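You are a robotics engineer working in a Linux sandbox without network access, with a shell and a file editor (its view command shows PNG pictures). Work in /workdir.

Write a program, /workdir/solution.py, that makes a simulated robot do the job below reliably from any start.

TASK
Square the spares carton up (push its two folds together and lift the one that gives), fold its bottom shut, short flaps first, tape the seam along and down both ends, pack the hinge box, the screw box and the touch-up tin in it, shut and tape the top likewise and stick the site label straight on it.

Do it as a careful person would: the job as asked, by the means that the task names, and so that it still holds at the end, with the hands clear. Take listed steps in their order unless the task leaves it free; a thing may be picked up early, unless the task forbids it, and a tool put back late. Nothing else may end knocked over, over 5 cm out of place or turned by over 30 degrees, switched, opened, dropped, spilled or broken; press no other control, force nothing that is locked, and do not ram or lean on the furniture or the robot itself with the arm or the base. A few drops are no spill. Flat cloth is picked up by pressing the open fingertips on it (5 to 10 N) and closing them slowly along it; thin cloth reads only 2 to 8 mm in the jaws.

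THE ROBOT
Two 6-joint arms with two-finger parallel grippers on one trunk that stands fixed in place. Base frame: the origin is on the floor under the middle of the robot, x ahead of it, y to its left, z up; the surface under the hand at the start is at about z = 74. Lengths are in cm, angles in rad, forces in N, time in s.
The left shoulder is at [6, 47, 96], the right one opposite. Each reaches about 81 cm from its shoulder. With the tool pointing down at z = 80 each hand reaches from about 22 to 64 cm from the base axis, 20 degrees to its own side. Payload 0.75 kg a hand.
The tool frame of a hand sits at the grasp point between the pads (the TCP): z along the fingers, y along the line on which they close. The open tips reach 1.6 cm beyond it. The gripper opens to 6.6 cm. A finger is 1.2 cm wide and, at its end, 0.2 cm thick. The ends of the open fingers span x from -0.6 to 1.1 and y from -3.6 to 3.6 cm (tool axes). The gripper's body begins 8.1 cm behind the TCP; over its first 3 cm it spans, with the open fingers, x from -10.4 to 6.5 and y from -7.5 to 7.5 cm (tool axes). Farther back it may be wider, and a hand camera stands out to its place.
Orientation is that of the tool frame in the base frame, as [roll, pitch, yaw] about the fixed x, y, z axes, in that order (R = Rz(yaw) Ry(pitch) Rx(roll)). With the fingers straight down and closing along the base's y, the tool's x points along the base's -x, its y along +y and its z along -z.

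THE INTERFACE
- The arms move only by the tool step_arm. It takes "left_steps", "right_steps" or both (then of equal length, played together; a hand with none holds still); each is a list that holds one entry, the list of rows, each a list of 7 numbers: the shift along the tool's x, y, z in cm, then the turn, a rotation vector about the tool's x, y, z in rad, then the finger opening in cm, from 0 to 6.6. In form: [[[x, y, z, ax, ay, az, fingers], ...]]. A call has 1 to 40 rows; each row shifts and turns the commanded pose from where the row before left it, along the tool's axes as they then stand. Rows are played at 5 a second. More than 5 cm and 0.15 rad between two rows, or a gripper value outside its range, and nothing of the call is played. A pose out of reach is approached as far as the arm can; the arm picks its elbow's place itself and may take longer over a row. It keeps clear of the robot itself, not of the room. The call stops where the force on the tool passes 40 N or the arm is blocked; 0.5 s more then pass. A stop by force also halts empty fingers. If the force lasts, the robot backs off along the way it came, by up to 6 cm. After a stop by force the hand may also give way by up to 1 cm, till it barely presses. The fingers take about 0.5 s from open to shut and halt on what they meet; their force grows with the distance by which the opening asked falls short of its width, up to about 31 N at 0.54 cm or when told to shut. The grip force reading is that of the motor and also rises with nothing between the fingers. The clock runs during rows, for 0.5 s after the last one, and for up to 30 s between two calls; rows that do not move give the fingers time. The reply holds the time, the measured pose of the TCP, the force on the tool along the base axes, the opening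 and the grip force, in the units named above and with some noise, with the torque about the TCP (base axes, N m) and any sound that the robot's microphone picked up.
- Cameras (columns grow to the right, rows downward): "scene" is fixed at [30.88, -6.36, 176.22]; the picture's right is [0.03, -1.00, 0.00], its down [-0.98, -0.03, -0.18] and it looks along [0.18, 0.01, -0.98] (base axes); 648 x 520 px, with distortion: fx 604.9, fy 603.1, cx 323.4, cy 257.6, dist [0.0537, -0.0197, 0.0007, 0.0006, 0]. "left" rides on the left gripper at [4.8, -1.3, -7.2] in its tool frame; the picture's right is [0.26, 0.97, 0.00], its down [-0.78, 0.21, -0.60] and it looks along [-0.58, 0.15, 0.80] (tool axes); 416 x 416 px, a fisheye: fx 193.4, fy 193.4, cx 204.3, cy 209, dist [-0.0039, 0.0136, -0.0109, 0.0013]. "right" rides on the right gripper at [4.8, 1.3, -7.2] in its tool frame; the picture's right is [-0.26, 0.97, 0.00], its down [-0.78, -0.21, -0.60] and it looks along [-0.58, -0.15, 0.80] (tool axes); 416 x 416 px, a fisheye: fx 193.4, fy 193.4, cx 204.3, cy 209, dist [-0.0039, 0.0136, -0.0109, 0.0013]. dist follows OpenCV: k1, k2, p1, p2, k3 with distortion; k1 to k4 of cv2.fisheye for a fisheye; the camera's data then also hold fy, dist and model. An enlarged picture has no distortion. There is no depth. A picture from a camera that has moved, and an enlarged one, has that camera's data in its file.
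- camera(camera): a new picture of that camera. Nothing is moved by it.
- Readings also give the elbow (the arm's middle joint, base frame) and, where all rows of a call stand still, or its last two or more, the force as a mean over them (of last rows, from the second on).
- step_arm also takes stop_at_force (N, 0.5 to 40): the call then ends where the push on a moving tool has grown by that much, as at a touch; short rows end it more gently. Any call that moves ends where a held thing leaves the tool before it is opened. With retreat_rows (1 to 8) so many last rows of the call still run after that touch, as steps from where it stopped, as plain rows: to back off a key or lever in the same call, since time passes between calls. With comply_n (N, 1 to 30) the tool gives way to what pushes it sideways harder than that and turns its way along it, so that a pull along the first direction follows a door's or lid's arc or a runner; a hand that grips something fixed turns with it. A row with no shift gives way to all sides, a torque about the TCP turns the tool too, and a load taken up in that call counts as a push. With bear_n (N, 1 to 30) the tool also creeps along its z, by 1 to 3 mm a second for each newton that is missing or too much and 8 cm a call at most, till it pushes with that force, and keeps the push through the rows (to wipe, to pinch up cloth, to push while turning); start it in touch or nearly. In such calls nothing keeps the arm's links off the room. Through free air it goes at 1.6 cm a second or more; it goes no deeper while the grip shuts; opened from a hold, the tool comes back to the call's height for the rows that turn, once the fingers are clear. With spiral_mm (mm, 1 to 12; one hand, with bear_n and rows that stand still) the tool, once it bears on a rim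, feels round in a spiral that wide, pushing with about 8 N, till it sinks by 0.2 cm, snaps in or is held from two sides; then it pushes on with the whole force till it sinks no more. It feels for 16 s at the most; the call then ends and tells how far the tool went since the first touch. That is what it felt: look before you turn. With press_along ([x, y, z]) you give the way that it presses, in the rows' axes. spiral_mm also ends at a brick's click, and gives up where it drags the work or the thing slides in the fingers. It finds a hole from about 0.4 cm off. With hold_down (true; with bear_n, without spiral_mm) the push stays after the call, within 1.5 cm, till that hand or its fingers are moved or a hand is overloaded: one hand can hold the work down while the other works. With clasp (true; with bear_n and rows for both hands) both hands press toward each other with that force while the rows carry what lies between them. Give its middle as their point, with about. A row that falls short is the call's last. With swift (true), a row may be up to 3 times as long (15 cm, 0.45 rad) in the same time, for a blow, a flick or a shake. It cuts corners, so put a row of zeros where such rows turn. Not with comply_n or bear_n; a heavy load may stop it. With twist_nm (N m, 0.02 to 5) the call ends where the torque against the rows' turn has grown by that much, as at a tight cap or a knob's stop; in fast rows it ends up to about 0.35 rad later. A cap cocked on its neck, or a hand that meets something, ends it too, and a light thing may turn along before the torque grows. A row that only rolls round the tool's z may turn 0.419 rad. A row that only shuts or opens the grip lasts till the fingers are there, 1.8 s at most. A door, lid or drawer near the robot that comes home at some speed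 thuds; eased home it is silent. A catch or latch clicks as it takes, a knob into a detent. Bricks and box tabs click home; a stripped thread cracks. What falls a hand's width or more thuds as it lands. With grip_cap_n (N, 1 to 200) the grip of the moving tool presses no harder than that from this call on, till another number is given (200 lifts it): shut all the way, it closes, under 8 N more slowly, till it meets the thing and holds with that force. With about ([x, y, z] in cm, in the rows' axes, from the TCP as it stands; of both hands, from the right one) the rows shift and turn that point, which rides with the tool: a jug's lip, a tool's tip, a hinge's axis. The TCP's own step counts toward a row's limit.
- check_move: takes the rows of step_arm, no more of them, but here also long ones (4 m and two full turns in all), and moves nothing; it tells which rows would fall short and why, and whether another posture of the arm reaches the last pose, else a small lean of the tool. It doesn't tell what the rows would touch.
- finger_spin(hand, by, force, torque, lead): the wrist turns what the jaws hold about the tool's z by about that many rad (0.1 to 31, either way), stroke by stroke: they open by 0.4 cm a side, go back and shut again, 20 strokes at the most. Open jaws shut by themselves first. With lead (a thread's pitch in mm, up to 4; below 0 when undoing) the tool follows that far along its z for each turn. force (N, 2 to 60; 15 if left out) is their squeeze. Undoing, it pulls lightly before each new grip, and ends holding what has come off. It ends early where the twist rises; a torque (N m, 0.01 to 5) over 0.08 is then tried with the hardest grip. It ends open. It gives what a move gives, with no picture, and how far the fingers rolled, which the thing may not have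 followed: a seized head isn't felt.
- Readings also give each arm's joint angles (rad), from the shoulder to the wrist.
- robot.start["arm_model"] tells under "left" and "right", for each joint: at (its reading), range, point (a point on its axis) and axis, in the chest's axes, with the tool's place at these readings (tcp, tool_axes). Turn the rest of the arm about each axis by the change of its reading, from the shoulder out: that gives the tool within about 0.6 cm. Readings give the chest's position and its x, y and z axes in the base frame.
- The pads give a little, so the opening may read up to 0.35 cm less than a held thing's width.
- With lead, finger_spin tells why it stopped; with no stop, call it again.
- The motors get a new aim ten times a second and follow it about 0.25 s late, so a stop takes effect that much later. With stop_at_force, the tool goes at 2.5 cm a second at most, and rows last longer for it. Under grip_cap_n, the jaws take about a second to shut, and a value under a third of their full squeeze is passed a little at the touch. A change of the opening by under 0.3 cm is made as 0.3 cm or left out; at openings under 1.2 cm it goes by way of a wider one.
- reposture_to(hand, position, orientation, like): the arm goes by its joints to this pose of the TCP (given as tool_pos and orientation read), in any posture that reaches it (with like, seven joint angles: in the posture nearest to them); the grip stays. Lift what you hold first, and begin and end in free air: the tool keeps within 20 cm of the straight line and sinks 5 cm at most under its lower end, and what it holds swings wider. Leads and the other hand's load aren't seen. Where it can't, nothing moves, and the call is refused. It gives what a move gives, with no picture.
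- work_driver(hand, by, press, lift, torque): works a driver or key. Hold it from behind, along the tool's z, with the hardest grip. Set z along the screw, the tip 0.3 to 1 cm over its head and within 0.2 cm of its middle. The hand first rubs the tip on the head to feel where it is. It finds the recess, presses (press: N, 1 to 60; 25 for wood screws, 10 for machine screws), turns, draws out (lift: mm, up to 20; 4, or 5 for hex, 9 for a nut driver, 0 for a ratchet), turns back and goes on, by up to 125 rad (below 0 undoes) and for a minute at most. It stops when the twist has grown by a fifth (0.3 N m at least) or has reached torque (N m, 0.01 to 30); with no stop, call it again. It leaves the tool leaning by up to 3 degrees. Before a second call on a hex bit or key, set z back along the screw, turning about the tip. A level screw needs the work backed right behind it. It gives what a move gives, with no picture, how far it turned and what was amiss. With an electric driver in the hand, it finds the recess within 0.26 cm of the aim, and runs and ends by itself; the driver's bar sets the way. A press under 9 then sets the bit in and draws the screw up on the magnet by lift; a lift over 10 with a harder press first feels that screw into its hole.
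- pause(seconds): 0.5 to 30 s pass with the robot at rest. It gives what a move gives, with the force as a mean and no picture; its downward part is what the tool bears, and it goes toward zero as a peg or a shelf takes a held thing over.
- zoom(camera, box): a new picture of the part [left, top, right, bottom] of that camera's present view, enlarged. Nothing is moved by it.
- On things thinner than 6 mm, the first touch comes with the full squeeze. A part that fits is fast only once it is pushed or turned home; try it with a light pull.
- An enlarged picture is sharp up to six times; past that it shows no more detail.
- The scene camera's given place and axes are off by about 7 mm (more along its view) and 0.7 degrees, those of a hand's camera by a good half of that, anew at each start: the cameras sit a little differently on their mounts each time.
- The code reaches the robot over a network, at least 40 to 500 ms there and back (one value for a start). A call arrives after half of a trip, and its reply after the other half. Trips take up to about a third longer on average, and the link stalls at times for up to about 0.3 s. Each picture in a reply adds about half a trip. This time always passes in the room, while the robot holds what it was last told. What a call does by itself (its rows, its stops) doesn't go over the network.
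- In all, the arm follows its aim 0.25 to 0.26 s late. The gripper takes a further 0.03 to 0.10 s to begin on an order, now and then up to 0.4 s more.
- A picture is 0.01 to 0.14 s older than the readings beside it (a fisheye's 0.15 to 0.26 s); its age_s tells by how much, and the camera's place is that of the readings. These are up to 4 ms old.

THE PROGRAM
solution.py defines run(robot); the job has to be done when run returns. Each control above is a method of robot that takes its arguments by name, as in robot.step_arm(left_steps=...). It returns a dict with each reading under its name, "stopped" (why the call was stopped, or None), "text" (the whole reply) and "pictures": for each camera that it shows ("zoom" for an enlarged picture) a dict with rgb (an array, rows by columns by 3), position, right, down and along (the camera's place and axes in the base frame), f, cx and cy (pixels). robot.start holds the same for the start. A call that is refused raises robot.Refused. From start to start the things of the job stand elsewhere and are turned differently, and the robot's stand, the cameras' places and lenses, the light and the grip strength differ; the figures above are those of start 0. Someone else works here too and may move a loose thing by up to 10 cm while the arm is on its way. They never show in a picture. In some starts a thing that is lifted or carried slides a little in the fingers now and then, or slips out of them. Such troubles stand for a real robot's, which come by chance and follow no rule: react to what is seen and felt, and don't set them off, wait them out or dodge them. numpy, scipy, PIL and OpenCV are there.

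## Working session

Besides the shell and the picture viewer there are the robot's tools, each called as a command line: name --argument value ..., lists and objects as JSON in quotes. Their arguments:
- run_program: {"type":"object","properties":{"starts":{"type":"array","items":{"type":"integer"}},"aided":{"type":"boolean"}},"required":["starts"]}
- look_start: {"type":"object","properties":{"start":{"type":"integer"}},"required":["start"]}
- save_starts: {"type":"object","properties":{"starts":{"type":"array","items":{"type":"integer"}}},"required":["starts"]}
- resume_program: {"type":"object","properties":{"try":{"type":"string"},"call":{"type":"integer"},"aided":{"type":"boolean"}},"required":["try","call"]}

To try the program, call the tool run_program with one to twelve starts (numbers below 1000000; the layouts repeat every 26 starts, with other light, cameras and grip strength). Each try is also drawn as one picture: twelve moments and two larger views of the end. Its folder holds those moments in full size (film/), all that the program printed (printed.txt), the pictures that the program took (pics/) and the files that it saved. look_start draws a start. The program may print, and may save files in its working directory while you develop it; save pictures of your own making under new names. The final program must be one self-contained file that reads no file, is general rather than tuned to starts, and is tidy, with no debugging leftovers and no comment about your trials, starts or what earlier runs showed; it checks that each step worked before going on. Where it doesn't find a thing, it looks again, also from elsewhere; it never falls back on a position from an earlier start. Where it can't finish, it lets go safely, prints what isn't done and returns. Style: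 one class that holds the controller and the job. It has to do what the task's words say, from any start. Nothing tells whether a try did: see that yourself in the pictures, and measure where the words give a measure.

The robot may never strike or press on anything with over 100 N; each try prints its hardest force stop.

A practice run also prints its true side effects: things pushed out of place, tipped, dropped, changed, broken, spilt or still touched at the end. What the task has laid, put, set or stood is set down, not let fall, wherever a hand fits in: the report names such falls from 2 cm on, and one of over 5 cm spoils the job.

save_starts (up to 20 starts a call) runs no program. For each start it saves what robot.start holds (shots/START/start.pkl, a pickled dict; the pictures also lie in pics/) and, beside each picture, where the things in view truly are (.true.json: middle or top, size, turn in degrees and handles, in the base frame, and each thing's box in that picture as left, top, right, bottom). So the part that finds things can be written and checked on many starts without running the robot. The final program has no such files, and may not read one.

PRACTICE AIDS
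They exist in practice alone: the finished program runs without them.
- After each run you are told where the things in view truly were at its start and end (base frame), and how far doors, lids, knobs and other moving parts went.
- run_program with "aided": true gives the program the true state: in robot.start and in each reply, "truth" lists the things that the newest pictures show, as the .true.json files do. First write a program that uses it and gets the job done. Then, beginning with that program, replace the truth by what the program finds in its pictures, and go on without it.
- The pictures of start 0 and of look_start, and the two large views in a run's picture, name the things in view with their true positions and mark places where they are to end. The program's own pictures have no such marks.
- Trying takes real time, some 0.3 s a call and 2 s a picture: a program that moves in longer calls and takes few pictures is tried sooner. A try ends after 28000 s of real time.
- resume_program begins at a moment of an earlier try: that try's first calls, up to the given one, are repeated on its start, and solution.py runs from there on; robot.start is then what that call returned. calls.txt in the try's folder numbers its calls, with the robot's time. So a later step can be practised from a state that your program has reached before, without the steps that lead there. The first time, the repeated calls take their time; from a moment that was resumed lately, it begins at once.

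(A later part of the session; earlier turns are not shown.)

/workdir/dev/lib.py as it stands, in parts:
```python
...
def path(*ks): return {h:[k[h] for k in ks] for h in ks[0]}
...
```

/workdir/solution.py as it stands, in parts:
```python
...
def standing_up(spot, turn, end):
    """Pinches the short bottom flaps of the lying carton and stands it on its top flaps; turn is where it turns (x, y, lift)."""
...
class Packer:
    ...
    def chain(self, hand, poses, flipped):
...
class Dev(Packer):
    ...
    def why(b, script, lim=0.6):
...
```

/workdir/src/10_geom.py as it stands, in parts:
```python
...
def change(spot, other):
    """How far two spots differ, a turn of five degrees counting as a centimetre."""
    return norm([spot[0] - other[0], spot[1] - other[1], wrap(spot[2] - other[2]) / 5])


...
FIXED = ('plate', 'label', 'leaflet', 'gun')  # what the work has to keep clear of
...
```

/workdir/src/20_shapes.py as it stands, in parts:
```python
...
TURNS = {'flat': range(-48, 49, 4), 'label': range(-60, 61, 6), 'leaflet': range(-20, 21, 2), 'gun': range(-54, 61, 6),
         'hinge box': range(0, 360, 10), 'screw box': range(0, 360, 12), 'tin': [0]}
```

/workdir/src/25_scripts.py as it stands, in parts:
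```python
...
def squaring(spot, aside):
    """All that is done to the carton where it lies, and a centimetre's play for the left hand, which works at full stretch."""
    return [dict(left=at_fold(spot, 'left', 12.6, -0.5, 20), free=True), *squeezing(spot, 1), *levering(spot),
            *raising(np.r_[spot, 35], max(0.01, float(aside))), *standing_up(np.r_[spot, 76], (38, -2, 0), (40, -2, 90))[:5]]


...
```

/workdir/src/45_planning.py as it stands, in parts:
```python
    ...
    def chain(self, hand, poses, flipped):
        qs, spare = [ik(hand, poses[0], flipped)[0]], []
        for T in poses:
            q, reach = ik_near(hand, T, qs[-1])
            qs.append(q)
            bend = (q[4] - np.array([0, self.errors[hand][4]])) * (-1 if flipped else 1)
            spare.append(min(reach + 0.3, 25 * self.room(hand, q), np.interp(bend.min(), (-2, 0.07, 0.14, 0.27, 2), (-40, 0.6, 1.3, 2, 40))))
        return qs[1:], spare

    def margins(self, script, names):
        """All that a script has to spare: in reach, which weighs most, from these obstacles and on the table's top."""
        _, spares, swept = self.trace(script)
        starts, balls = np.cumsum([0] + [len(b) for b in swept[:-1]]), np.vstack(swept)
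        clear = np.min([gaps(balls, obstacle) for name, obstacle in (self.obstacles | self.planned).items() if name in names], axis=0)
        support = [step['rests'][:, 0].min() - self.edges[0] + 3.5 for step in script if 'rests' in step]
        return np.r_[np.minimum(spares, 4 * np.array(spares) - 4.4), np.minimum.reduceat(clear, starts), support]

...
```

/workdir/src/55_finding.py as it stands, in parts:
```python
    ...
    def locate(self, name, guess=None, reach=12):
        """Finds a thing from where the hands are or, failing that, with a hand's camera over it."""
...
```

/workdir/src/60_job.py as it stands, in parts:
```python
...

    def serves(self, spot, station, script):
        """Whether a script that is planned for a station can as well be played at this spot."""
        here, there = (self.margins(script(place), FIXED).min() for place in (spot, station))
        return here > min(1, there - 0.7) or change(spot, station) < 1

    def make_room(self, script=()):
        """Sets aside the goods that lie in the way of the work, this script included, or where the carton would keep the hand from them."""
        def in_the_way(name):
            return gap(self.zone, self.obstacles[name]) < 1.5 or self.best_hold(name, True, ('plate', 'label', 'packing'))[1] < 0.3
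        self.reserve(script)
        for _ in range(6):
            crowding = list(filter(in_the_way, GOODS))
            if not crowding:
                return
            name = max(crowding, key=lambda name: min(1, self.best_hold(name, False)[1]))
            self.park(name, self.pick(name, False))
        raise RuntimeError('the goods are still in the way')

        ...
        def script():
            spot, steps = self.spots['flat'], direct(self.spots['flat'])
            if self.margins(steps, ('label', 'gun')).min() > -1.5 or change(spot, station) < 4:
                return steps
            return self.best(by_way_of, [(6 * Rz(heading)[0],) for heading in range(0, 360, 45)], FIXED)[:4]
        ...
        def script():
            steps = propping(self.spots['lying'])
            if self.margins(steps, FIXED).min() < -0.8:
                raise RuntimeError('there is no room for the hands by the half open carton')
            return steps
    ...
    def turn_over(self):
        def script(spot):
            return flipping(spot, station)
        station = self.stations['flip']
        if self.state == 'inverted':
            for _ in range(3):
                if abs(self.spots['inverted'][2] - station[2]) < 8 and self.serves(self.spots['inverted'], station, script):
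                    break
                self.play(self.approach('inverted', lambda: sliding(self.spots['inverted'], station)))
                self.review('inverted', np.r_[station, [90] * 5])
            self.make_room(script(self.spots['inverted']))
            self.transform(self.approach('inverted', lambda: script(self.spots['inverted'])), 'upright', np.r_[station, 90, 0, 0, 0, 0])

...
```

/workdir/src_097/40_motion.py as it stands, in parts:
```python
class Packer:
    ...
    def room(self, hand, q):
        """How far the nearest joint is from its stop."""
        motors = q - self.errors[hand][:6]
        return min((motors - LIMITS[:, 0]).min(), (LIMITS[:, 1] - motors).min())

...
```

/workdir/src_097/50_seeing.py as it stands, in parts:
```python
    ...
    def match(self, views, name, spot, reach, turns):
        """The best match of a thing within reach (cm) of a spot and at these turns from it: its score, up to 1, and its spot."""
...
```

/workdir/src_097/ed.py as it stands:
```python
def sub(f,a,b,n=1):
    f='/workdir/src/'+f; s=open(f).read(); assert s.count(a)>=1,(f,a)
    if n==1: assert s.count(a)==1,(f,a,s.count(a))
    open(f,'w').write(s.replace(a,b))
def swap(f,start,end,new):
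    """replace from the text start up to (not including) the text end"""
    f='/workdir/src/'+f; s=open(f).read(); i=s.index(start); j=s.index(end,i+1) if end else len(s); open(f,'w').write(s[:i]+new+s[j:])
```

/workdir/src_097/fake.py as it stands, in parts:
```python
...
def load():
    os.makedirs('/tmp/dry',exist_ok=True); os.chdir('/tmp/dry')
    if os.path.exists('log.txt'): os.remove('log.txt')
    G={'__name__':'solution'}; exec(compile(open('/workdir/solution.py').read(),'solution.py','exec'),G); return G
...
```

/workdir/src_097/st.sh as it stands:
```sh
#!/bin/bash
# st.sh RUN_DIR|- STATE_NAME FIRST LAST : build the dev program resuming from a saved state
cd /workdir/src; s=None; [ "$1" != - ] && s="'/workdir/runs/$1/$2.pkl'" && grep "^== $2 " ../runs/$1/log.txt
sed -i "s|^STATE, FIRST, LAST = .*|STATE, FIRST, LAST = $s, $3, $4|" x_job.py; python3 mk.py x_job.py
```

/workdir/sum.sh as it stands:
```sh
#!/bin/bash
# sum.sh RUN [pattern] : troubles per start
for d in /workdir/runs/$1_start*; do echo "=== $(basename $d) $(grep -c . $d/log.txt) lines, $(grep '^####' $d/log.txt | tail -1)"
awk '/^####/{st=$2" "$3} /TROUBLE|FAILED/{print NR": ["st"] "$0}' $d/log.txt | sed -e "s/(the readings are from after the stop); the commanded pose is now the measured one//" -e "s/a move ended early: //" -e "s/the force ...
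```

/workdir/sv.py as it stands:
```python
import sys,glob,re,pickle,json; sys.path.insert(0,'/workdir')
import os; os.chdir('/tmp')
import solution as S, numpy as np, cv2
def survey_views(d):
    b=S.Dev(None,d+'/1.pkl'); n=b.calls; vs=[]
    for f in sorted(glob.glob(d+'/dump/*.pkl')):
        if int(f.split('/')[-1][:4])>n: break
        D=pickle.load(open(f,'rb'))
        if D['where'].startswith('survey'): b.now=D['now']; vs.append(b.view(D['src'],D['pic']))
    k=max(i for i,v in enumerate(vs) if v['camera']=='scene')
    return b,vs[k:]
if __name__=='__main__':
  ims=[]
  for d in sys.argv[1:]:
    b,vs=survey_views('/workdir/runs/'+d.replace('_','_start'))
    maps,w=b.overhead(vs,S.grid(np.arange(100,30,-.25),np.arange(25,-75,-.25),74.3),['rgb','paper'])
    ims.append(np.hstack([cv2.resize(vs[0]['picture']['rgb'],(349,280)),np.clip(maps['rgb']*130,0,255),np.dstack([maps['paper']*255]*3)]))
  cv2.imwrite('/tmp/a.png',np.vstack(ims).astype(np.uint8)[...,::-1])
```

```bash
cd /workdir/src && cat > dryall.sh <<'EOF'
#!/bin/bash
cd /workdir/src; export OMP_NUM_THREADS=1; a=(); b=(); n=0
for i in ${@:-$(seq 0 25)}; do ((n++%2)) && b+=($i) || a+=($i); done
timeout 560 python3 dry.py ${a[@]} >/tmp/o1 2>&1 & timeout 560 python3 dry.py ${b[@]} >/tmp/o2 2>&1; wait
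cat /tmp/o1 /tmp/o2 | awk '/^[0-9]+ [0-9]+ s cpu/{h=$1; n++; next} {if(h!=""){printf "\n%s:",h; h=""}; printf "%s",$0} END{print "\n" n " run"}' | sed -e 's/  */ /g' -e 's/tight //g' -e 's/:[0-9][0-9]* / /g' | cut -c1-${W:-300}
EOF
grep -m1 "'square'" /tmp/dry/8/log.txt; cd /workdir; cat > /tmp/t2.py <<'EOF'
import sys; sys.path.insert(0,'/workdir')
import solution as S, numpy as np
b=S.Dev(None,'/tmp/dry/8/4.pkl'); print(b.spots)
for sp in (b.spots['lying'], np.r_[b.spots['lying'][:3],76], np.r_[b.stations['square'][:3],72]):
    st=b.stations['crease','inverted']; s=S.standing_up(sp,st[3:],st)
    print(sp,b.why(s,1.5), '|', b.why(s[:5],1.5))
    for fl in (0,1):
        P=[T for x in s if 'right' in x for T in np.reshape(x['right'],(-1,4,4))]
        q,spare=b.chain('right',P,fl); print(np.array(q)[:6,3:].T, np.round(spare,1))
EOF
python3 /tmp/t2.py
```

```text
(25.7, np.float64(49.5)) {('shut', 'inverted'): array([ 42.65,  -4.68, 140.62]), ('shut', 'upright'): array([ 40.63, -12.7 , 145.43]), 'square': array([43.75, -9.32, -5.05, 12.57]), ('crease', 'inverted'): array([39.09, -2.66, 90.11, 36.97, -2.51,  1.48]), 'flip': array([ 39.53, -10.48, 180.91]), ('crease', 'upright'): array([38.74, -2.77, 87.39])}
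{'flat': array([44.9, -9.4, 19. ]), 'hinge box': array([  46.7,   29.8, -106. ]), 'screw box': array([33.5 , 41.04,  0.  ]), 'tin': array([  29.8,   31. , -164. ]), 'label': array([53.5, 14.7, -1. ]), 'gun': array([ 44.42, -49.02,   3.  ]), 'leaflet': array([ 67.31, -22.76,  -2.  ]), 'lying': array([44.9, -9.4, 19. , 72. ])}
[44.9 -9.4 19.  72. ] r1sing=1.3 r4j4=0.4 r5sing=0.6 | r1sing=1.3
[[-1.73 -2.59 -3.04 -0.06 -0.05  0.1 ]
 [ 0.3   0.69  0.57  0.13  0.68  1.05]
 [ 2.06  2.91  3.03  0.14  0.43  0.58]] [ 2.6  3.6  0.4  1.2 10.9 19.2 16.3 11.9  7.8  7.6  8.   4.6  5.7]
[[ 1.41  0.56  0.11  3.08  3.09  3.24]
 [-0.3  -0.69 -0.57 -0.13 -0.68 -1.05]
 [-1.08 -0.23 -0.11 -3.   -2.72 -2.56]] [  2.6  11.2   8.7  -0.6  -1.   -4.7  -9.8 -13.5 -17.  -16.7 -16.5 -13.3  -9.7]
[44.9 -9.4 19.  76. ] r1sing=1.3 r4j6=0.9 r5sing=0.6 | r1sing=1.3
[[-1.69 -2.56 -3.   -0.13 -0.05  0.1 ]
 [ 0.3   0.68  0.57  0.13  0.68  1.05]
 [ 2.03  2.9   3.02  0.22  0.43  0.58]] [ 2.7  3.9  0.9  1.2 11.  19.2 16.3 11.9  7.8  7.6  8.   4.6  5.7]
[[ 1.46  0.58  0.14  3.01  3.09  3.24]
 [-0.3  -0.68 -0.57 -0.13 -0.68 -1.05]
 [-1.11 -0.25 -0.12 -2.92 -2.71 -2.56]] [  2.7  11.1   8.6   1.   -0.9  -4.7  -9.8 -13.5 -17.  -16.7 -16.5 -13.3  -9.7]
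[43.75 -9.32 -5.05 72.  ]  | 
[[-1.01 -1.52 -1.75 -1.04 -0.22  0.1 ]
 [ 0.78  0.88  0.79  0.45  0.71  1.05]
 [ 2.12  2.63  2.64  1.63  0.82  0.58]] [13.1 10.7 10.4  5.9 11.7 19.2 16.3 11.9  7.8  7.6  8.   4.6  5.7]
[[ 2.13  1.62  1.39  2.1   2.92  3.24]
 [-0.78 -0.88 -0.79 -0.45 -0.71 -1.05]
 [-1.02 -0.51 -0.5  -1.51 -2.32 -2.56]] [ 13.1  15.3  13.3   5.9   3.3  -4.7  -9.8 -13.5 -17.  -16.7 -16.5 -13.3  -9.7]
```

```bash
cd /workdir/src && cat > /tmp/e5.py <<'EOF'
from ed import *
swap('60_job.py',"    def serves(self","    def make_room(",'''    def serves(self, spot, station, script, slack):
        """Whether a script that is planned for a station can be played at this spot with no more than this loss of room."""
        here, there = (self.margins(script(place), FIXED) for place in (spot, station))
        return change(spot, station) < 1 or abs(spot[2] - station[2]) < 8 and np.all(here > np.minimum(there, 1.8) - slack)

''')
sub('60_job.py',"""        for _ in range(6):
            if self.serves(self.locate('flat'), station, lambda spot: squaring(spot, aside)):""","""        for slack in np.linspace(0.7, 1.6, 7):
            if self.serves(self.locate('flat'), station, lambda spot: squaring(spot, aside), slack):""")
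sub('60_job.py',"""            for _ in range(3):
                if abs(self.spots['inverted'][2] - station[2]) < 8 and self.serves(self.spots['inverted'], station, script):""","""            for slack in (0.8, 1, 1.2):
                if self.serves(self.spots['inverted'], station, script, slack):""")
sub('45_planning.py',"""            spare.append(min(reach + 0.3, 25 * self.room(hand, q), np.interp(bend.min(), (-2, 0.07, 0.14, 0.27, 2), (-40, 0.6, 1.3, 2, 40))))""",
"""            wrist = min(np.interp(bend.min(), (-2, 0.07, 0.14, 0.27, 2), (-40, 0.6, 1.3, 2, 40)), 2.5 * (math.pi - abs(q[3] - qs[-2][3])))
            spare.append(min(reach + 0.3, 25 * self.room(hand, q), wrist))""")
EOF
PYTHONPATH=. python3 /tmp/e5.py && ./st.sh - - 0 99;  ./dryall.sh; cat /tmp/t1.py | head -40
```

```text
11: tape r26plate#24=-0.5
19: lever l2label#9=-0.3 l3label#9=-0.3 r2gun#9=-0.3 r3gun#9=-0.7 transform l0label#9=-0.1
23: transform c7label=-0.2
26 run
import sys; sys.path.insert(0,'/workdir')
from sv import *
LAY=pickle.load(open('/workdir/layouts.pkl','rb'))
old=S.colours
def new(view,px):
    c=old(view,px); r,g,b=c['rgb'].transpose(2,0,1)+0.03; warm=(r-b)/(r+b); light=c['rgb'].mean(axis=2)
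    c['paper']=0.5+np.clip(light+3*warm-1,-.5,.5)*S.ramp(warm,0.22,0.14); return c
seen=set()
for d in sorted(glob.glob('/workdir/runs/09[3-7]_start*'))[::-1]:
    n=int(d.split('start')[1])
    if n in seen or not os.path.exists(d+'/1.pkl'): continue
    seen.add(n); b,vs=survey_views(d); out=[]
    P=S.app(S.placed(b.spots['flat']),S.grid(np.arange(-11,12,2),np.arange(-27,10,2),1))
    for cam in ('scene','left','right'):
        m,w=b.overhead([v for v in vs if v['camera']==cam],P,['rgb']); r,g,bl=np.median(m['rgb'][w.sum(axis=0)>1],axis=0)+.03
        out.append(f'{(r-bl)/(r+bl):.2f} {(r-g)/(r+g):.2f} {(r+g+bl)/3-.03:.2f}')
    S.colours=new; sc,sp=b.match(vs,'leaflet',np.array((68,-20,0.)),18,S.TURNS['leaflet']); S.colours=old
    print(n,' | '.join(out),b.grey['scene'],(b.spots['leaflet']-LAY[n%26][0]['leaflet']).round(),round(sc,2),(sp-LAY[n%26][0]['leaflet']).round())
```

```bash
cd /workdir && cat > /tmp/t1.py <<'EOF'
import sys; sys.path.insert(0,'/workdir')
from sv import *
LAY=pickle.load(open('/workdir/layouts.pkl','rb'))
seen=set()
for d in sorted(glob.glob('/workdir/runs/09[3-9]_start*')+glob.glob('/workdir/runs/1*_start*'))[::-1]:
    n=int(d.split('start')[1])
    if n in seen or not os.path.exists(d+'/1.pkl'): continue
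    seen.add(n); b,vs=survey_views(d); out=[]
    sc,sp=b.match(vs,'leaflet',np.array((68,-20,0.)),18,S.TURNS['leaflet'])
    print(n,round(sc,2),(sp-LAY[n%26][0]['leaflet']).round().astype(int).tolist(),end='; ')
EOF
python3 /tmp/t1.py
```

```text
89 0.41 [-1, 0, 0]; 75 0.33 [-1, 2, 0]; 73 0.25 [1, 0, 0]; 71 0.4 [0, 1, 0]; 68 0.38 [1, 0, 0]; 57 0.27 [0, -1, 0]; 52 0.3 [1, 0, 0]; 38 0.4 [-2, -1, -2]; 42 0.43 [2, 1, 0]; 35 0.36 [1, 1, 0]; 31 0.4 [0, -1, 0]; 70 0.36 [1, 0, -2]; 63 0.33 [-1, 0, 0]; 49 0.36 [-1, 1, 0]; 47 0.36 [1, 1, 0]; 45 0.27 [0, 1, -2]; 41 0.47 [1, 2, 2]; 34 0.35 [1, -1, 0]; 28 0.39 [1, 1, 0]; 55 0.41 [0, 1, 0]; 53 0.3 [2, 1, 0]; 48 0.32 [-1, 0, 2]; 
```

run_program --starts '[75,52,38,71,73,60,28,41]' --aided true

```text
start 75: the program ran to its end; ended at 373 s after 167 calls; force stops 1, the hardest at 50 N; side effects: none; picture: runs/098_start75/film.png
truly, at the start (base frame, cm): hinge box middle [42.7, 7.1, 75.8], turned 93.0 degrees; spares carton inside top [48.6, -24.8, 82.8], turned -126.0 degrees; screw box middle [35.7, -7.7, 75.9], turned -65.0 degrees; touch-up tin middle [32.4, 5.1, 76.0], turned 14.0 degrees; site label middle [55.9, 1.4, 81.5], turned -95.0 degrees; spares carton back bottom flap middle [34.6, -35.6, 75.2], turned to 0.0 degrees (shut 90.0, open 0.0); spares carton back wall middle [42.2, -41.1, 75.2], turned to 178.0 degrees (shut 90.0, open 0.0); spares carton front bottom flap middle [44.6, -21.9, 74.2], turned to 0.0 degrees (shut 90.0, open 0.0); spares carton right bottom flap middle [32.8, -38.6, 74.5], turned to -0.0 degrees (shut 90.0, open 0.0); spares carton left bottom flap middle [47.0, -19.2, 74.9], turned to 0.0 degrees (shut 90.0, open 0.0); spares carton left wall middle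 [54.3, -24.5, 74.9], turned to 2.0 degrees (shut 90.0, open 0.0); spares carton back top flap middle [49.8, -46.6, 75.2], turned to 0.0 degrees (shut 90.0, open 0.0); spares carton front top flap middle [59.8, -32.9, 74.2], turned to 0.0 degrees (shut 90.0, open 0.0); spares carton left top flap middle [61.5, -29.9, 74.9], turned to 0.0 degrees (shut 90.0, open 0.0); label feeder middle [58.5, 1.2, 77.7], turned -95.0 degrees
truly, at the end (base frame, cm): spares carton middle [44.1, -31.5, 74.2], turned -88.0 degrees; hinge box middle [55.9, 23.2, 75.8], turned -1.0 degrees; screw box middle [33.7, 25.7, 75.9], turned -90.0 degrees; touch-up tin middle [43.6, 25.4, 76.0], turned 13.0 degrees; site label middle [55.9, 1.4, 81.5], turned -95.0 degrees; spares carton back bottom flap middle [34.9, -36.5, 90.9], turned to 0.0 degrees (shut 90.0, open 0.0); spares carton back wall middle [44.3, -36.2, 90.9], turned to 106.1 degrees (shut 90.0, open 0.0); spares carton right bottom flap middle [35.6, -46.3, 82.5], turned to -0.0 degrees (shut 90.0, open 0.0); spares carton back top flap middle [53.7, -35.8, 90.9], turned to 0.0 degrees (shut 90.0, open 0.0); spares carton right wall middle [44.6, -46.0, 82.5], turned to 73.9 degrees (shut 90.0, open 0.0); spares carton left bottom flap middle [34.8, -22.0, 82.6], turned to 0.3 degrees (shut 90.0, open 0.0); spares carton right top flap middle [53.6, -45.7, 82.5], turned to -0.0 degrees (shut 90.0, open 0.0); spares carton left wall middle [43.8, -21.6, 82.6], turned to 73.9 degrees (shut 90.0, open 0.0); spares carton front bottom flap middle [34.8, -31.8, 74.2], turned to 0.2 degrees (shut 90.0, open 0.0); spares carton left top flap middle [52.8, -21.3, 82.6], turned to 0.0 degrees (shut 90.0, open 0.0); spares carton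 front top flap middle [53.5, -31.2, 74.2], turned to 0.0 degrees (shut 90.0, open 0.0)
truly, parts that move: spares carton back bottom flap turns from 90 (shut) to 0 (open) degrees: 0 at the start, 0 to 0 on the way, 0 at the end; spares carton back wall turns from 90 (shut) to 0 (open) degrees: 178 at the start, 45 to 178 on the way, 106.1 at the end; spares carton front bottom flap turns from 90 (shut) to 0 (open) degrees: 0 at the start, 0 to 0.2 on the way, 0.2 at the end; spares carton right bottom flap turns from 90 (shut) to 0 (open) degrees: -0 at the start, -0 to -0 on the way, -0 at the end; spares carton left bottom flap turns from 90 (shut) to 0 (open) degrees: 0 at the start, 0 to 0.4 on the way, 0.3 at the end; spares carton left wall turns from 90 (shut) to 0 (open) degrees: 2 at the start, 2 to 135 on the way, 73.9 at the end; spares carton back top flap turns from 90 (shut) to 0 (open) degrees: 0 at the start, 0 to 0 on the way, 0 at the end; spares carton front top flap turns from 90 (shut) to 0 (open) degrees: 0 at the start, 0 to 0 on the way, 0 at the end

start 52: the program ran to its end; ended at 1257 s after 566 calls; force stops 0; side effects: none; picture: runs/098_start52/film.png
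truly, at the start (base frame, cm): hinge box middle [45.9, 22.0, 75.8], turned -91.0 degrees; spares carton inside top [45.5, -11.5, 82.8], turned -90.0 degrees; screw box middle [46.3, 9.3, 75.9], turned -115.0 degrees; touch-up tin middle [33.6, 8.6, 76.0], turned -113.0 degrees; site label middle [60.5, 13.0, 81.5], turned -90.0 degrees; spares carton back bottom flap middle [40.6, -28.5, 75.2], turned to 0.0 degrees (shut 90.0, open 0.0); spares carton front bottom flap middle [40.6, -11.5, 74.2], turned to 0.0 degrees (shut 90.0, open 0.0); spares carton left bottom flap middle [41.0, -8.0, 74.9], turned to 0.0 degrees (shut 90.0, open 0.0); spares carton back wall middle [50.0, -28.5, 75.2], turned to 178.0 degrees (shut 90.0, open 0.0); spares carton left wall middle [50.0, -8.0, 74.9], turned to 2.0 degrees (shut 90.0, open 0.0); spares carton back top flap middle [59.4, -28.5, 75.2], turned to 0.0 degrees (shut 90.0, open 0.0); spares carton front top flap middle [59.4, -11.5, 74.2], turned to 0.0 degrees (shut 90.0, open 0.0); spares carton left top flap middle [59.0, -8.0, 74.9], turned to 0.0 degrees (shut 90.0, open 0.0); red tape gun middle [50.9, -53.3, 76.9], turned 5.0 degrees
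truly, at the end (base frame, cm): spares carton middle [38.6, -17.5, 79.2], turned 143.0 degrees; site label middle [46.4, -7.3, 84.5], turned -128.0 degrees; spares carton front top flap middle [41.2, -14.1, 84.3], turned to 90.1 degrees (shut 90.0, open 0.0); red tape gun middle [51.3, -53.0, 76.9], turned 5.0 degrees; spares carton left top flap middle [49.8, -15.2, 83.9], turned to 90.0 degrees (shut 90.0, open 0.0)
truly, parts that move: spares carton back bottom flap turns from 90 (shut) to 0 (open) degrees: 0 at the start, -0.6 to 90.3 on the way, 90 at the end; spares carton front bottom flap turns from 90 (shut) to 0 (open) degrees: 0 at the start, -3.7 to 90.3 on the way, 90 at the end; spares carton left bottom flap turns from 90 (shut) to 0 (open) degrees: 0 at the start, -17.5 to 137.4 on the way, 89.7 at the end; spares carton back wall turns from 90 (shut) to 0 (open) degrees: 178 at the start, 45 to 178 on the way, 91.8 at the end; spares carton left wall turns from 90 (shut) to 0 (open) degrees: 2 at the start, 2 to 135 on the way, 88.2 at the end; spares carton back top flap turns from 90 (shut) to 0 (open) degrees: 0 at the start, -1.3 to 90.3 on the way, 90.3 at the end; spares carton front top flap turns from 90 (shut) to 0 (open) degrees: 0 at the start, -3.8 to 90.3 on the way, 90.1 at the end; spares carton left top flap turns from 90 (shut) to 0 (open) degrees: 0 at the start, 0 to 129.7 on the way, 90 at the end
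The carton is packed, taped and labelled.

start 38: the program ran to its end; ended at 544 s after 210 calls; force stops 0; side effects: none; picture: runs/098_start38/film.png
truly, at the start (base frame, cm): spares carton middle [54.9, -19.5, 74.2], turned -91.0 degrees; hinge box middle [45.2, 0.5, 75.8], turned -90.0 degrees; spares carton inside top [50.4, -19.5, 82.8], turned -91.0 degrees; screw box middle [47.3, 12.0, 75.9], turned -82.0 degrees; touch-up tin middle [57.3, 18.2, 76.0], turned -37.0 degrees; site label middle [63.1, 5.3, 81.5], turned -111.0 degrees; spares carton left bottom flap middle [45.9, -15.9, 74.9], turned to 0.0 degrees (shut 90.0, open 0.0); spares carton front bottom flap middle [45.5, -19.4, 74.2], turned to 0.0 degrees (shut 90.0, open 0.0); spares carton left wall middle [54.9, -16.0, 74.9], turned to 2.0 degrees (shut 90.0, open 0.0); spares carton back bottom flap middle [45.2, -36.4, 75.2], turned to 0.0 degrees (shut 90.0, open 0.0); label feeder middle [65.6, 4.4, 77.7], turned -111.0 degrees; spares carton back wall middle [54.6, -36.5, 75.2], turned to 178.0 degrees (shut 90.0, open 0.0); spares carton left top flap middle [63.9, -16.2, 74.9], turned to 0.0 degrees (shut 90.0, open 0.0); spares carton front top flap middle [64.3, -19.7, 74.2], turned to 0.0 degrees (shut 90.0, open 0.0)
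truly, at the end (base frame, cm): spares carton middle [49.4, -9.7, 74.2], turned -115.0 degrees; hinge box middle [45.0, 31.3, 75.8], turned 1.0 degrees; spares carton inside top [45.4, -7.8, 82.9], turned -115.0 degrees; screw box middle [59.3, 28.5, 75.9], turned -90.0 degrees; touch-up tin middle [57.3, 18.2, 76.0], turned -37.0 degrees; site label middle [64.0, 3.8, 81.5], turned -101.0 degrees; spares carton back bottom flap middle [34.0, -20.9, 78.1], turned to 0.6 degrees (shut 90.0, open 0.0); spares carton right bottom flap middle [32.8, -24.4, 76.0], turned to 0.2 degrees (shut 90.0, open 0.0); spares carton left bottom flap middle [42.8, -2.5, 76.3], turned to 0.5 degrees (shut 90.0, open 0.0); spares carton back wall middle [42.5, -24.8, 78.1], turned to 167.9 degrees (shut 90.0, open 0.0); spares carton front bottom flap middle [40.9, -5.8, 74.2], turned to -0.1 degrees (shut 90.0, open 0.0); spares carton right wall middle [41.0, -28.2, 76.0], turned to 12.1 degrees (shut 90.0, open 0.0); spares carton left wall middle [51.0, -6.3, 76.4], turned to 12.1 degrees (shut 90.0, open 0.0); spares carton back top flap middle [51.1, -28.7, 78.1], turned to 0.1 degrees (shut 90.0, open 0.0); spares carton left top flap middle [59.2, -10.0, 76.4], turned to -0.7 degrees (shut 90.0, open 0.0); spares carton front top flap middle [58.0, -13.6, 74.2], turned to 1.0 degrees (shut 90.0, open 0.0)
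truly, parts that move: spares carton left bottom flap turns from 90 (shut) to 0 (open) degrees: 0 at the start, -10.2 to 1.6 on the way, 0.5 at the end; spares carton front bottom flap turns from 90 (shut) to 0 (open) degrees: 0 at the start, -3.6 to 0.3 on the way, -0.1 at the end; spares carton left wall turns from 90 (shut) to 0 (open) degrees: 2 at the start, 2 to 92.9 on the way, 12.1 at the end; spares carton back bottom flap turns from 90 (shut) to 0 (open) degrees: 0 at the start, -0.2 to 1.8 on the way, 0.6 at the end; spares carton back wall turns from 90 (shut) to 0 (open) degrees: 178 at the start, 87.1 to 178 on the way, 167.9 at the end; spares carton left top flap turns from 90 (shut) to 0 (open) degrees: 0 at the start, -1.5 to 0.1 on the way, -0.7 at the end; spares carton front top flap turns from 90 (shut) to 0 (open) degrees: 0 at the start, 0 to 1.2 on the way, 1 at the end; spares carton right bottom flap turns from 90 (shut) to 0 (open) degrees: -0 at the start, -0.6 to 1 on the way, 0.2 at the end

start 71: the program ran to its end; ended at 469 s after 199 calls; force stops 1, the hardest at 42 N; side effects: none; picture: runs/098_start71/film.png
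truly, at the start (base frame, cm): spares carton middle [37.4, -18.5, 74.2], turned -106.0 degrees; hinge box middle [38.9, 14.6, 75.8], turned -115.0 degrees; spares carton inside top [33.1, -17.3, 82.8], turned -106.0 degrees; screw box middle [39.3, 0.8, 75.9], turned -79.0 degrees; touch-up tin middle [28.7, 2.1, 76.0], turned 103.0 degrees; site label middle [51.7, 8.0, 81.5], turned -82.0 degrees; spares carton left wall middle [38.3, -15.1, 74.9], turned to 2.0 degrees (shut 90.0, open 0.0); label feeder middle [54.3, 8.4, 77.7], turned -82.0 degrees; spares carton left bottom flap middle [29.6, -12.6, 74.9], turned to 0.0 degrees (shut 90.0, open 0.0); spares carton left top flap middle [47.0, -17.5, 74.9], turned to 0.0 degrees (shut 90.0, open 0.0); spares carton front bottom flap middle [28.3, -15.9, 74.2], turned to 0.0 degrees (shut 90.0, open 0.0); spares carton front top flap middle [46.4, -21.0, 74.2], turned to 0.0 degrees (shut 90.0, open 0.0); spares carton back wall middle [32.8, -34.8, 75.2], turned to 178.0 degrees (shut 90.0, open 0.0); spares carton back bottom flap middle [23.7, -32.3, 75.2], turned to 0.0 degrees (shut 90.0, open 0.0); spares carton back top flap middle [41.8, -37.4, 75.2], turned to 0.0 degrees (shut 90.0, open 0.0)
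truly, at the end (base frame, cm): spares carton middle [30.7, -0.9, 86.1], turned -77.0 degrees; hinge box middle [50.4, 25.8, 75.8], turned 1.0 degrees; spares carton inside top [36.3, 0.3, 94.0], turned -77.0 degrees; screw box middle [28.2, 25.8, 75.9], turned -89.0 degrees; touch-up tin middle [38.1, 33.6, 76.0], turned 103.0 degrees; site label middle [51.7, 8.0, 81.5], turned -82.0 degrees; spares carton left bottom flap middle [31.9, 11.5, 98.0], turned to -14.6 degrees (shut 90.0, open 0.0); spares carton back bottom flap middle [42.2, -1.2, 102.2], turned to 0.0 degrees (shut 90.0, open 0.0); spares carton front bottom flap middle [26.6, -1.9, 94.5], turned to 0.3 degrees (shut 90.0, open 0.0); spares carton left wall middle [35.9, 11.3, 90.0], turned to 80.4 degrees (shut 90.0, open 0.0); spares carton back wall middle [46.3, -0.3, 93.8], turned to 99.6 degrees (shut 90.0, open 0.0); spares carton right bottom flap middle [37.2, -13.6, 98.0], turned to -3.0 degrees (shut 90.0, open 0.0); spares carton right wall middle [41.1, -12.5, 90.0], turned to 80.4 degrees (shut 90.0, open 0.0); spares carton left top flap middle [39.8, 12.2, 81.9], turned to -0.2 degrees (shut 90.0, open 0.0); spares carton back top flap middle [50.4, 0.6, 85.4], turned to -1.1 degrees (shut 90.0, open 0.0); spares carton front top flap middle [34.9, 0.0, 77.8], turned to 2.2 degrees (shut 90.0, open 0.0)
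truly, parts that move: spares carton left wall turns from 90 (shut) to 0 (open) degrees: 2 at the start, 2 to 135 on the way, 80.4 at the end; spares carton left bottom flap turns from 90 (shut) to 0 (open) degrees: 0 at the start, -42.9 to 3.9 on the way, -14.6 at the end; spares carton left top flap turns from 90 (shut) to 0 (open) degrees: 0 at the start, -0.3 to 13.8 on the way, -0.2 at the end; spares carton front bottom flap turns from 90 (shut) to 0 (open) degrees: 0 at the start, 0 to 0.4 on the way, 0.3 at the end; spares carton front top flap turns from 90 (shut) to 0 (open) degrees: 0 at the start, 0 to 2.2 on the way, 2.2 at the end; spares carton back wall turns from 90 (shut) to 0 (open) degrees: 178 at the start, 45 to 178 on the way, 99.6 at the end; spares carton back bottom flap turns from 90 (shut) to 0 (open) degrees: 0 at the start, 0 to 0.1 on the way, 0 at the end; spares carton back top flap turns from 90 (shut) to 0 (open) degrees: 0 at the start, -1.1 to 0.9 on the way, -1.1 at the end

start 73: the program ran to its end; ended at 1446 s after 563 calls; force stops 0; side effects: none; picture: runs/098_start73/film.png
truly, at the start (base frame, cm): hinge box middle [43.1, 3.4, 75.8], turned 21.0 degrees; spares carton inside top [40.5, -16.5, 82.8], turned -90.0 degrees; screw box middle [30.5, -0.3, 75.9], turned -119.0 degrees; touch-up tin middle [29.7, 16.7, 76.0], turned 47.0 degrees; site label middle [55.5, 8.0, 81.5], turned -90.0 degrees; spares carton back wall middle [45.0, -33.5, 75.2], turned to 178.0 degrees (shut 90.0, open 0.0); spares carton back bottom flap middle [35.6, -33.5, 75.2], turned to 0.0 degrees (shut 90.0, open 0.0); spares carton back top flap middle [54.4, -33.5, 75.2], turned to 0.0 degrees (shut 90.0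, open 0.0); spares carton front bottom flap middle [35.6, -16.5, 74.2], turned to 0.0 degrees (shut 90.0, open 0.0); spares carton left wall middle [45.0, -13.0, 74.9], turned to 2.0 degrees (shut 90.0, open 0.0); spares carton left bottom flap middle [36.0, -13.0, 74.9], turned to 0.0 degrees (shut 90.0, open 0.0); spares carton front top flap middle [54.4, -16.5, 74.2], turned to 0.0 degrees (shut 90.0, open 0.0); spares carton left top flap middle [54.0, -13.0, 74.9], turned to 0.0 degrees (shut 90.0, open 0.0); red tape gun middle [45.9, -58.3, 76.9], turned 5.0 degrees; carton leaflet middle [79.9, -25.0, 87.3], turned -90.0 degrees; label feeder middle [58.1, 8.0, 77.7], turned -90.0 degrees
truly, at the end (base frame, cm): spares carton middle [37.8, -23.1, 79.2], turned 144.0 degrees; site label middle [45.2, -12.7, 84.5], turned -128.0 degrees; spares carton front top flap middle [40.3, -19.6, 84.3], turned to 90.1 degrees (shut 90.0, open 0.0); spares carton left top flap middle [48.9, -20.6, 83.9], turned to 90.0 degrees (shut 90.0, open 0.0); spares carton right top flap middle [36.3, -11.2, 83.9], turned to 90.0 degrees (shut 90.0, open 0.0); red tape gun middle [46.4, -58.5, 76.9], turned 4.0 degrees; spares carton back top flap middle [44.9, -12.2, 84.3], turned to 90.3 degrees (shut 90.0, open 0.0); spares carton left wall middle [52.5, -23.0, 79.2], turned to 87.8 degrees (shut 90.0, open 0.0)
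truly, parts that move: spares carton back wall turns from 90 (shut) to 0 (open) degrees: 178 at the start, 45 to 178 on the way, 92.2 at the end; spares carton back bottom flap turns from 90 (shut) to 0 (open) degrees: 0 at the start, -0.6 to 90.3 on the way, 90 at the end; spares carton back top flap turns from 90 (shut) to 0 (open) degrees: 0 at the start, -0.9 to 90.3 on the way, 90.3 at the end; spares carton front bottom flap turns from 90 (shut) to 0 (open) degrees: 0 at the start, -3.2 to 90.3 on the way, 90 at the end; spares carton left wall turns from 90 (shut) to 0 (open) degrees: 2 at the start, 2 to 135 on the way, 87.8 at the end; spares carton left bottom flap turns from 90 (shut) to 0 (open) degrees: 0 at the start, -17.4 to 139.5 on the way, 89.7 at the end; spares carton front top flap turns from 90 (shut) to 0 (open) degrees: 0 at the start, -6.5 to 90.3 on the way, 90.1 at the end; spares carton left top flap turns from 90 (shut) to 0 (open) degrees: 0 at the start, 0 to 129.9 on the way, 90 at the end
The carton is packed, taped and labelled.

start 60: the program ran to its end; ended at 1402 s after 505 calls; force stops 0; side effects: none; picture: runs/098_start60/film.png
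truly, at the start (base frame, cm): spares carton middle [44.9, -9.4, 74.2], turned -71.0 degrees; hinge box middle [46.7, 29.8, 75.8], turned -106.0 degrees; spares carton inside top [40.7, -10.9, 82.8], turned -71.0 degrees; screw box middle [32.3, 16.5, 75.9], turned 173.0 degrees; touch-up tin middle [29.8, 31.0, 76.0], turned -164.0 degrees; site label middle [53.5, 14.7, 81.5], turned -91.0 degrees; label feeder middle [56.1, 14.6, 77.7], turned -91.0 degrees; spares carton left bottom flap middle [35.2, -9.1, 74.9], turned to 0.0 degrees (shut 90.0, open 0.0); spares carton front bottom flap middle [36.0, -12.5, 74.2], turned to 0.0 degrees (shut 90.0, open 0.0); spares carton left wall middle [43.7, -6.1, 74.9], turned to 2.0 degrees (shut 90.0, open 0.0); spares carton back bottom flap middle [41.7, -28.5, 75.2], turned to 0.0 degrees (shut 90.0, open 0.0); spares carton back wall middle [50.5, -25.4, 75.2], turned to 178.0 degrees (shut 90.0, open 0.0); spares carton left top flap middle [52.2, -3.1, 74.9], turned to 0.0 degrees (shut 90.0, open 0.0); spares carton front top flap middle [53.7, -6.2, 74.2], turned to 0.0 degrees (shut 90.0, open 0.0); spares carton back top flap middle [59.4, -22.3, 75.2], turned to 0.0 degrees (shut 90.0, open 0.0)
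truly, at the end (base frame, cm): spares carton middle [37.5, -17.7, 79.2], turned 150.0 degrees; site label middle [44.1, -6.8, 84.5], turned -120.0 degrees; red tape gun middle [46.4, -49.5, 76.9], turned 8.0 degrees; spares carton front top flap middle [39.6, -13.9, 84.3], turned to 90.1 degrees (shut 90.0, open 0.0); spares carton left top flap middle [48.4, -14.0, 83.9], turned to 90.0 degrees (shut 90.0, open 0.0); spares carton right top flap middle [34.9, -6.1, 83.9], turned to 90.0 degrees (shut 90.0, open 0.0)
truly, parts that move: spares carton left bottom flap turns from 90 (shut) to 0 (open) degrees: 0 at the start, -16.3 to 137.5 on the way, 89.7 at the end; spares carton front bottom flap turns from 90 (shut) to 0 (open) degrees: 0 at the start, -3.5 to 90.3 on the way, 90 at the end; spares carton left wall turns from 90 (shut) to 0 (open) degrees: 2 at the start, 2 to 135 on the way, 88.6 at the end; spares carton back bottom flap turns from 90 (shut) to 0 (open) degrees: 0 at the start, -0.2 to 90.3 on the way, 90 at the end; spares carton back wall turns from 90 (shut) to 0 (open) degrees: 178 at the start, 45 to 178 on the way, 91.4 at the end; spares carton left top flap turns from 90 (shut) to 0 (open) degrees: 0 at the start, -0.2 to 129.6 on the way, 90 at the end; spares carton front top flap turns from 90 (shut) to 0 (open) degrees: 0 at the start, -3.8 to 90.3 on the way, 90.1 at the end; spares carton back top flap turns from 90 (shut) to 0 (open) degrees: 0 at the start, -1.1 to 90.3 on the way, 90.3 at the end
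The carton is packed, taped and labelled.

start 28: the program ran to its end; ended at 1184 s after 514 calls; force stops 0; side effects: none; picture: runs/098_start28/film.png
truly, at the start (base frame, cm): spares carton middle [35.9, -10.1, 74.2], turned -82.0 degrees; hinge box middle [44.5, 35.7, 75.8], turned 156.0 degrees; spares carton inside top [31.5, -10.7, 82.8], turned -82.0 degrees; screw box middle [32.9, 20.2, 75.9], turned -94.0 degrees; touch-up tin middle [55.7, 9.8, 76.0], turned 86.0 degrees; site label middle [53.5, 21.7, 81.5], turned -96.0 degrees; label feeder middle [56.1, 21.4, 77.7], turned -96.0 degrees; spares carton left bottom flap middle [26.6, -7.8, 74.9], turned to 0.0 degrees (shut 90.0, open 0.0); spares carton left wall middle [35.5, -6.6, 74.9], turned to 2.0 degrees (shut 90.0, open 0.0); spares carton front bottom flap middle [26.6, -11.4, 74.2], turned to 0.0 degrees (shut 90.0, open 0.0); spares carton left top flap middle [44.4, -5.5, 74.9], turned to 0.0 degrees (shut 90.0, open 0.0); spares carton front top flap middle [45.2, -8.9, 74.2], turned to 0.0 degrees (shut 90.0, open 0.0); spares carton back bottom flap middle [28.9, -28.2, 75.2], turned to 0.0 degrees (shut 90.0, open 0.0); spares carton back wall middle [38.2, -27.0, 75.2], turned to 178.0 degrees (shut 90.0, open 0.0); spares carton back top flap middle [47.5, -25.7, 75.2], turned to 0.0 degrees (shut 90.0, open 0.0)
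truly, at the end (base frame, cm): spares carton middle [35.5, -21.1, 79.2], turned 145.0 degrees; site label middle [42.7, -10.6, 84.5], turned -125.0 degrees; spares carton front top flap middle [38.0, -17.6, 84.3], turned to 90.1 degrees (shut 90.0, open 0.0); red tape gun middle [46.4, -47.4, 76.9], turned 26.0 degrees; spares carton left top flap middle [46.5, -18.4, 83.9], turned to 90.0 degrees (shut 90.0, open 0.0); spares carton right top flap middle [33.8, -9.2, 83.9], turned to 90.0 degrees (shut 90.0, open 0.0); spares carton left wall middle [50.2, -20.7, 79.2], turned to 87.7 degrees (shut 90.0, open 0.0); spares carton back top flap middle [42.4, -10.0, 84.3], turned to 90.3 degrees (shut 90.0, open 0.0)
truly, parts that move: spares carton left bottom flap turns from 90 (shut) to 0 (open) degrees: 0 at the start, -17.1 to 138.8 on the way, 89.7 at the end; spares carton left wall turns from 90 (shut) to 0 (open) degrees: 2 at the start, 2 to 135 on the way, 87.7 at the end; spares carton front bottom flap turns from 90 (shut) to 0 (open) degrees: 0 at the start, -2.9 to 90.3 on the way, 90 at the end; spares carton left top flap turns from 90 (shut) to 0 (open) degrees: 0 at the start, 0 to 129.7 on the way, 90 at the end; spares carton front top flap turns from 90 (shut) to 0 (open) degrees: 0 at the start, -2.7 to 90.3 on the way, 90.1 at the end; spares carton back bottom flap turns from 90 (shut) to 0 (open) degrees: 0 at the start, -0.2 to 90.3 on the way, 90 at the end; spares carton back wall turns from 90 (shut) to 0 (open) degrees: 178 at the start, 45 to 178 on the way, 92.3 at the end; spares carton back top flap turns from 90 (shut) to 0 (open) degrees: 0 at the start, -1.7 to 90.3 on the way, 90.3 at the end
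The carton is packed, taped and labelled.

start 41: the program ran to its end; ended at 1291 s after 516 calls; force stops 0; side effects: none; picture: runs/098_start41/film.png
truly, at the start (base frame, cm): spares carton middle [47.0, -7.5, 74.2], turned -85.0 degrees; hinge box middle [44.3, 14.7, 75.8], turned 9.0 degrees; spares carton inside top [42.6, -7.9, 82.8], turned -85.0 degrees; screw box middle [46.6, 26.7, 75.9], turned 173.0 degrees; touch-up tin middle [30.2, 13.4, 76.0], turned 10.0 degrees; site label middle [61.9, 16.9, 81.5], turned -109.0 degrees; spares carton left bottom flap middle [37.8, -4.8, 74.9], turned to 0.0 degrees (shut 90.0, open 0.0); spares carton front bottom flap middle [37.7, -8.3, 74.2], turned to 0.0 degrees (shut 90.0, open 0.0); spares carton back bottom flap middle [39.1, -25.2, 75.2], turned to 0.0 degrees (shut 90.0, open 0.0); spares carton left wall middle [46.7, -4.0, 74.9], turned to 2.0 degrees (shut 90.0, open 0.0); spares carton back wall middle [48.5, -24.4, 75.2], turned to 178.0 degrees (shut 90.0, open 0.0); spares carton left top flap middle [55.7, -3.2, 74.9], turned to 0.0 degrees (shut 90.0, open 0.0); spares carton front top flap middle [56.4, -6.7, 74.2], turned to 0.0 degrees (shut 90.0, open 0.0); spares carton back top flap middle [57.8, -23.6, 75.2], turned to 0.0 degrees (shut 90.0, open 0.0); label feeder middle [64.4, 16.1, 77.7], turned -109.0 degrees; red tape gun middle [46.2, -47.6, 76.9], turned 31.0 degrees
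truly, at the end (base frame, cm): spares carton middle [34.8, -21.9, 79.2], turned 142.0 degrees; site label middle [41.9, -11.4, 84.5], turned -129.0 degrees; spares carton front top flap middle [37.4, -18.5, 84.3], turned to 90.1 degrees (shut 90.0, open 0.0); spares carton left top flap middle [46.3, -19.8, 83.9], turned to 90.0 degrees (shut 90.0, open 0.0); red tape gun middle [46.4, -47.1, 76.9], turned 33.0 degrees; spares carton left wall middle [49.8, -22.5, 79.2], turned to 89.9 degrees (shut 90.0, open 0.0); spares carton right top flap middle [33.9, -10.2, 83.9], turned to 90.0 degrees (shut 90.0, open 0.0); spares carton back top flap middle [42.8, -11.6, 84.3], turned to 90.3 degrees (shut 90.0, open 0.0)
truly, parts that move: spares carton left bottom flap turns from 90 (shut) to 0 (open) degrees: 0 at the start, -16.6 to 138.7 on the way, 89.7 at the end; spares carton front bottom flap turns from 90 (shut) to 0 (open) degrees: 0 at the start, -2.4 to 90.3 on the way, 90 at the end; spares carton back bottom flap turns from 90 (shut) to 0 (open) degrees: 0 at the start, -0.2 to 90.3 on the way, 90 at the end; spares carton left wall turns from 90 (shut) to 0 (open) degrees: 2 at the start, 2 to 135 on the way, 89.9 at the end; spares carton back wall turns from 90 (shut) to 0 (open) degrees: 178 at the start, 45 to 178 on the way, 90.1 at the end; spares carton left top flap turns from 90 (shut) to 0 (open) degrees: 0 at the start, 0 to 129.8 on the way, 90 at the end; spares carton front top flap turns from 90 (shut) to 0 (open) degrees: 0 at the start, -9.3 to 90.3 on the way, 90.1 at the end; spares carton back top flap turns from 90 (shut) to 0 (open) degrees: 0 at the start, -1.5 to 90.3 on the way, 90.3 at the end
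The carton is packed, taped and labelled.
```

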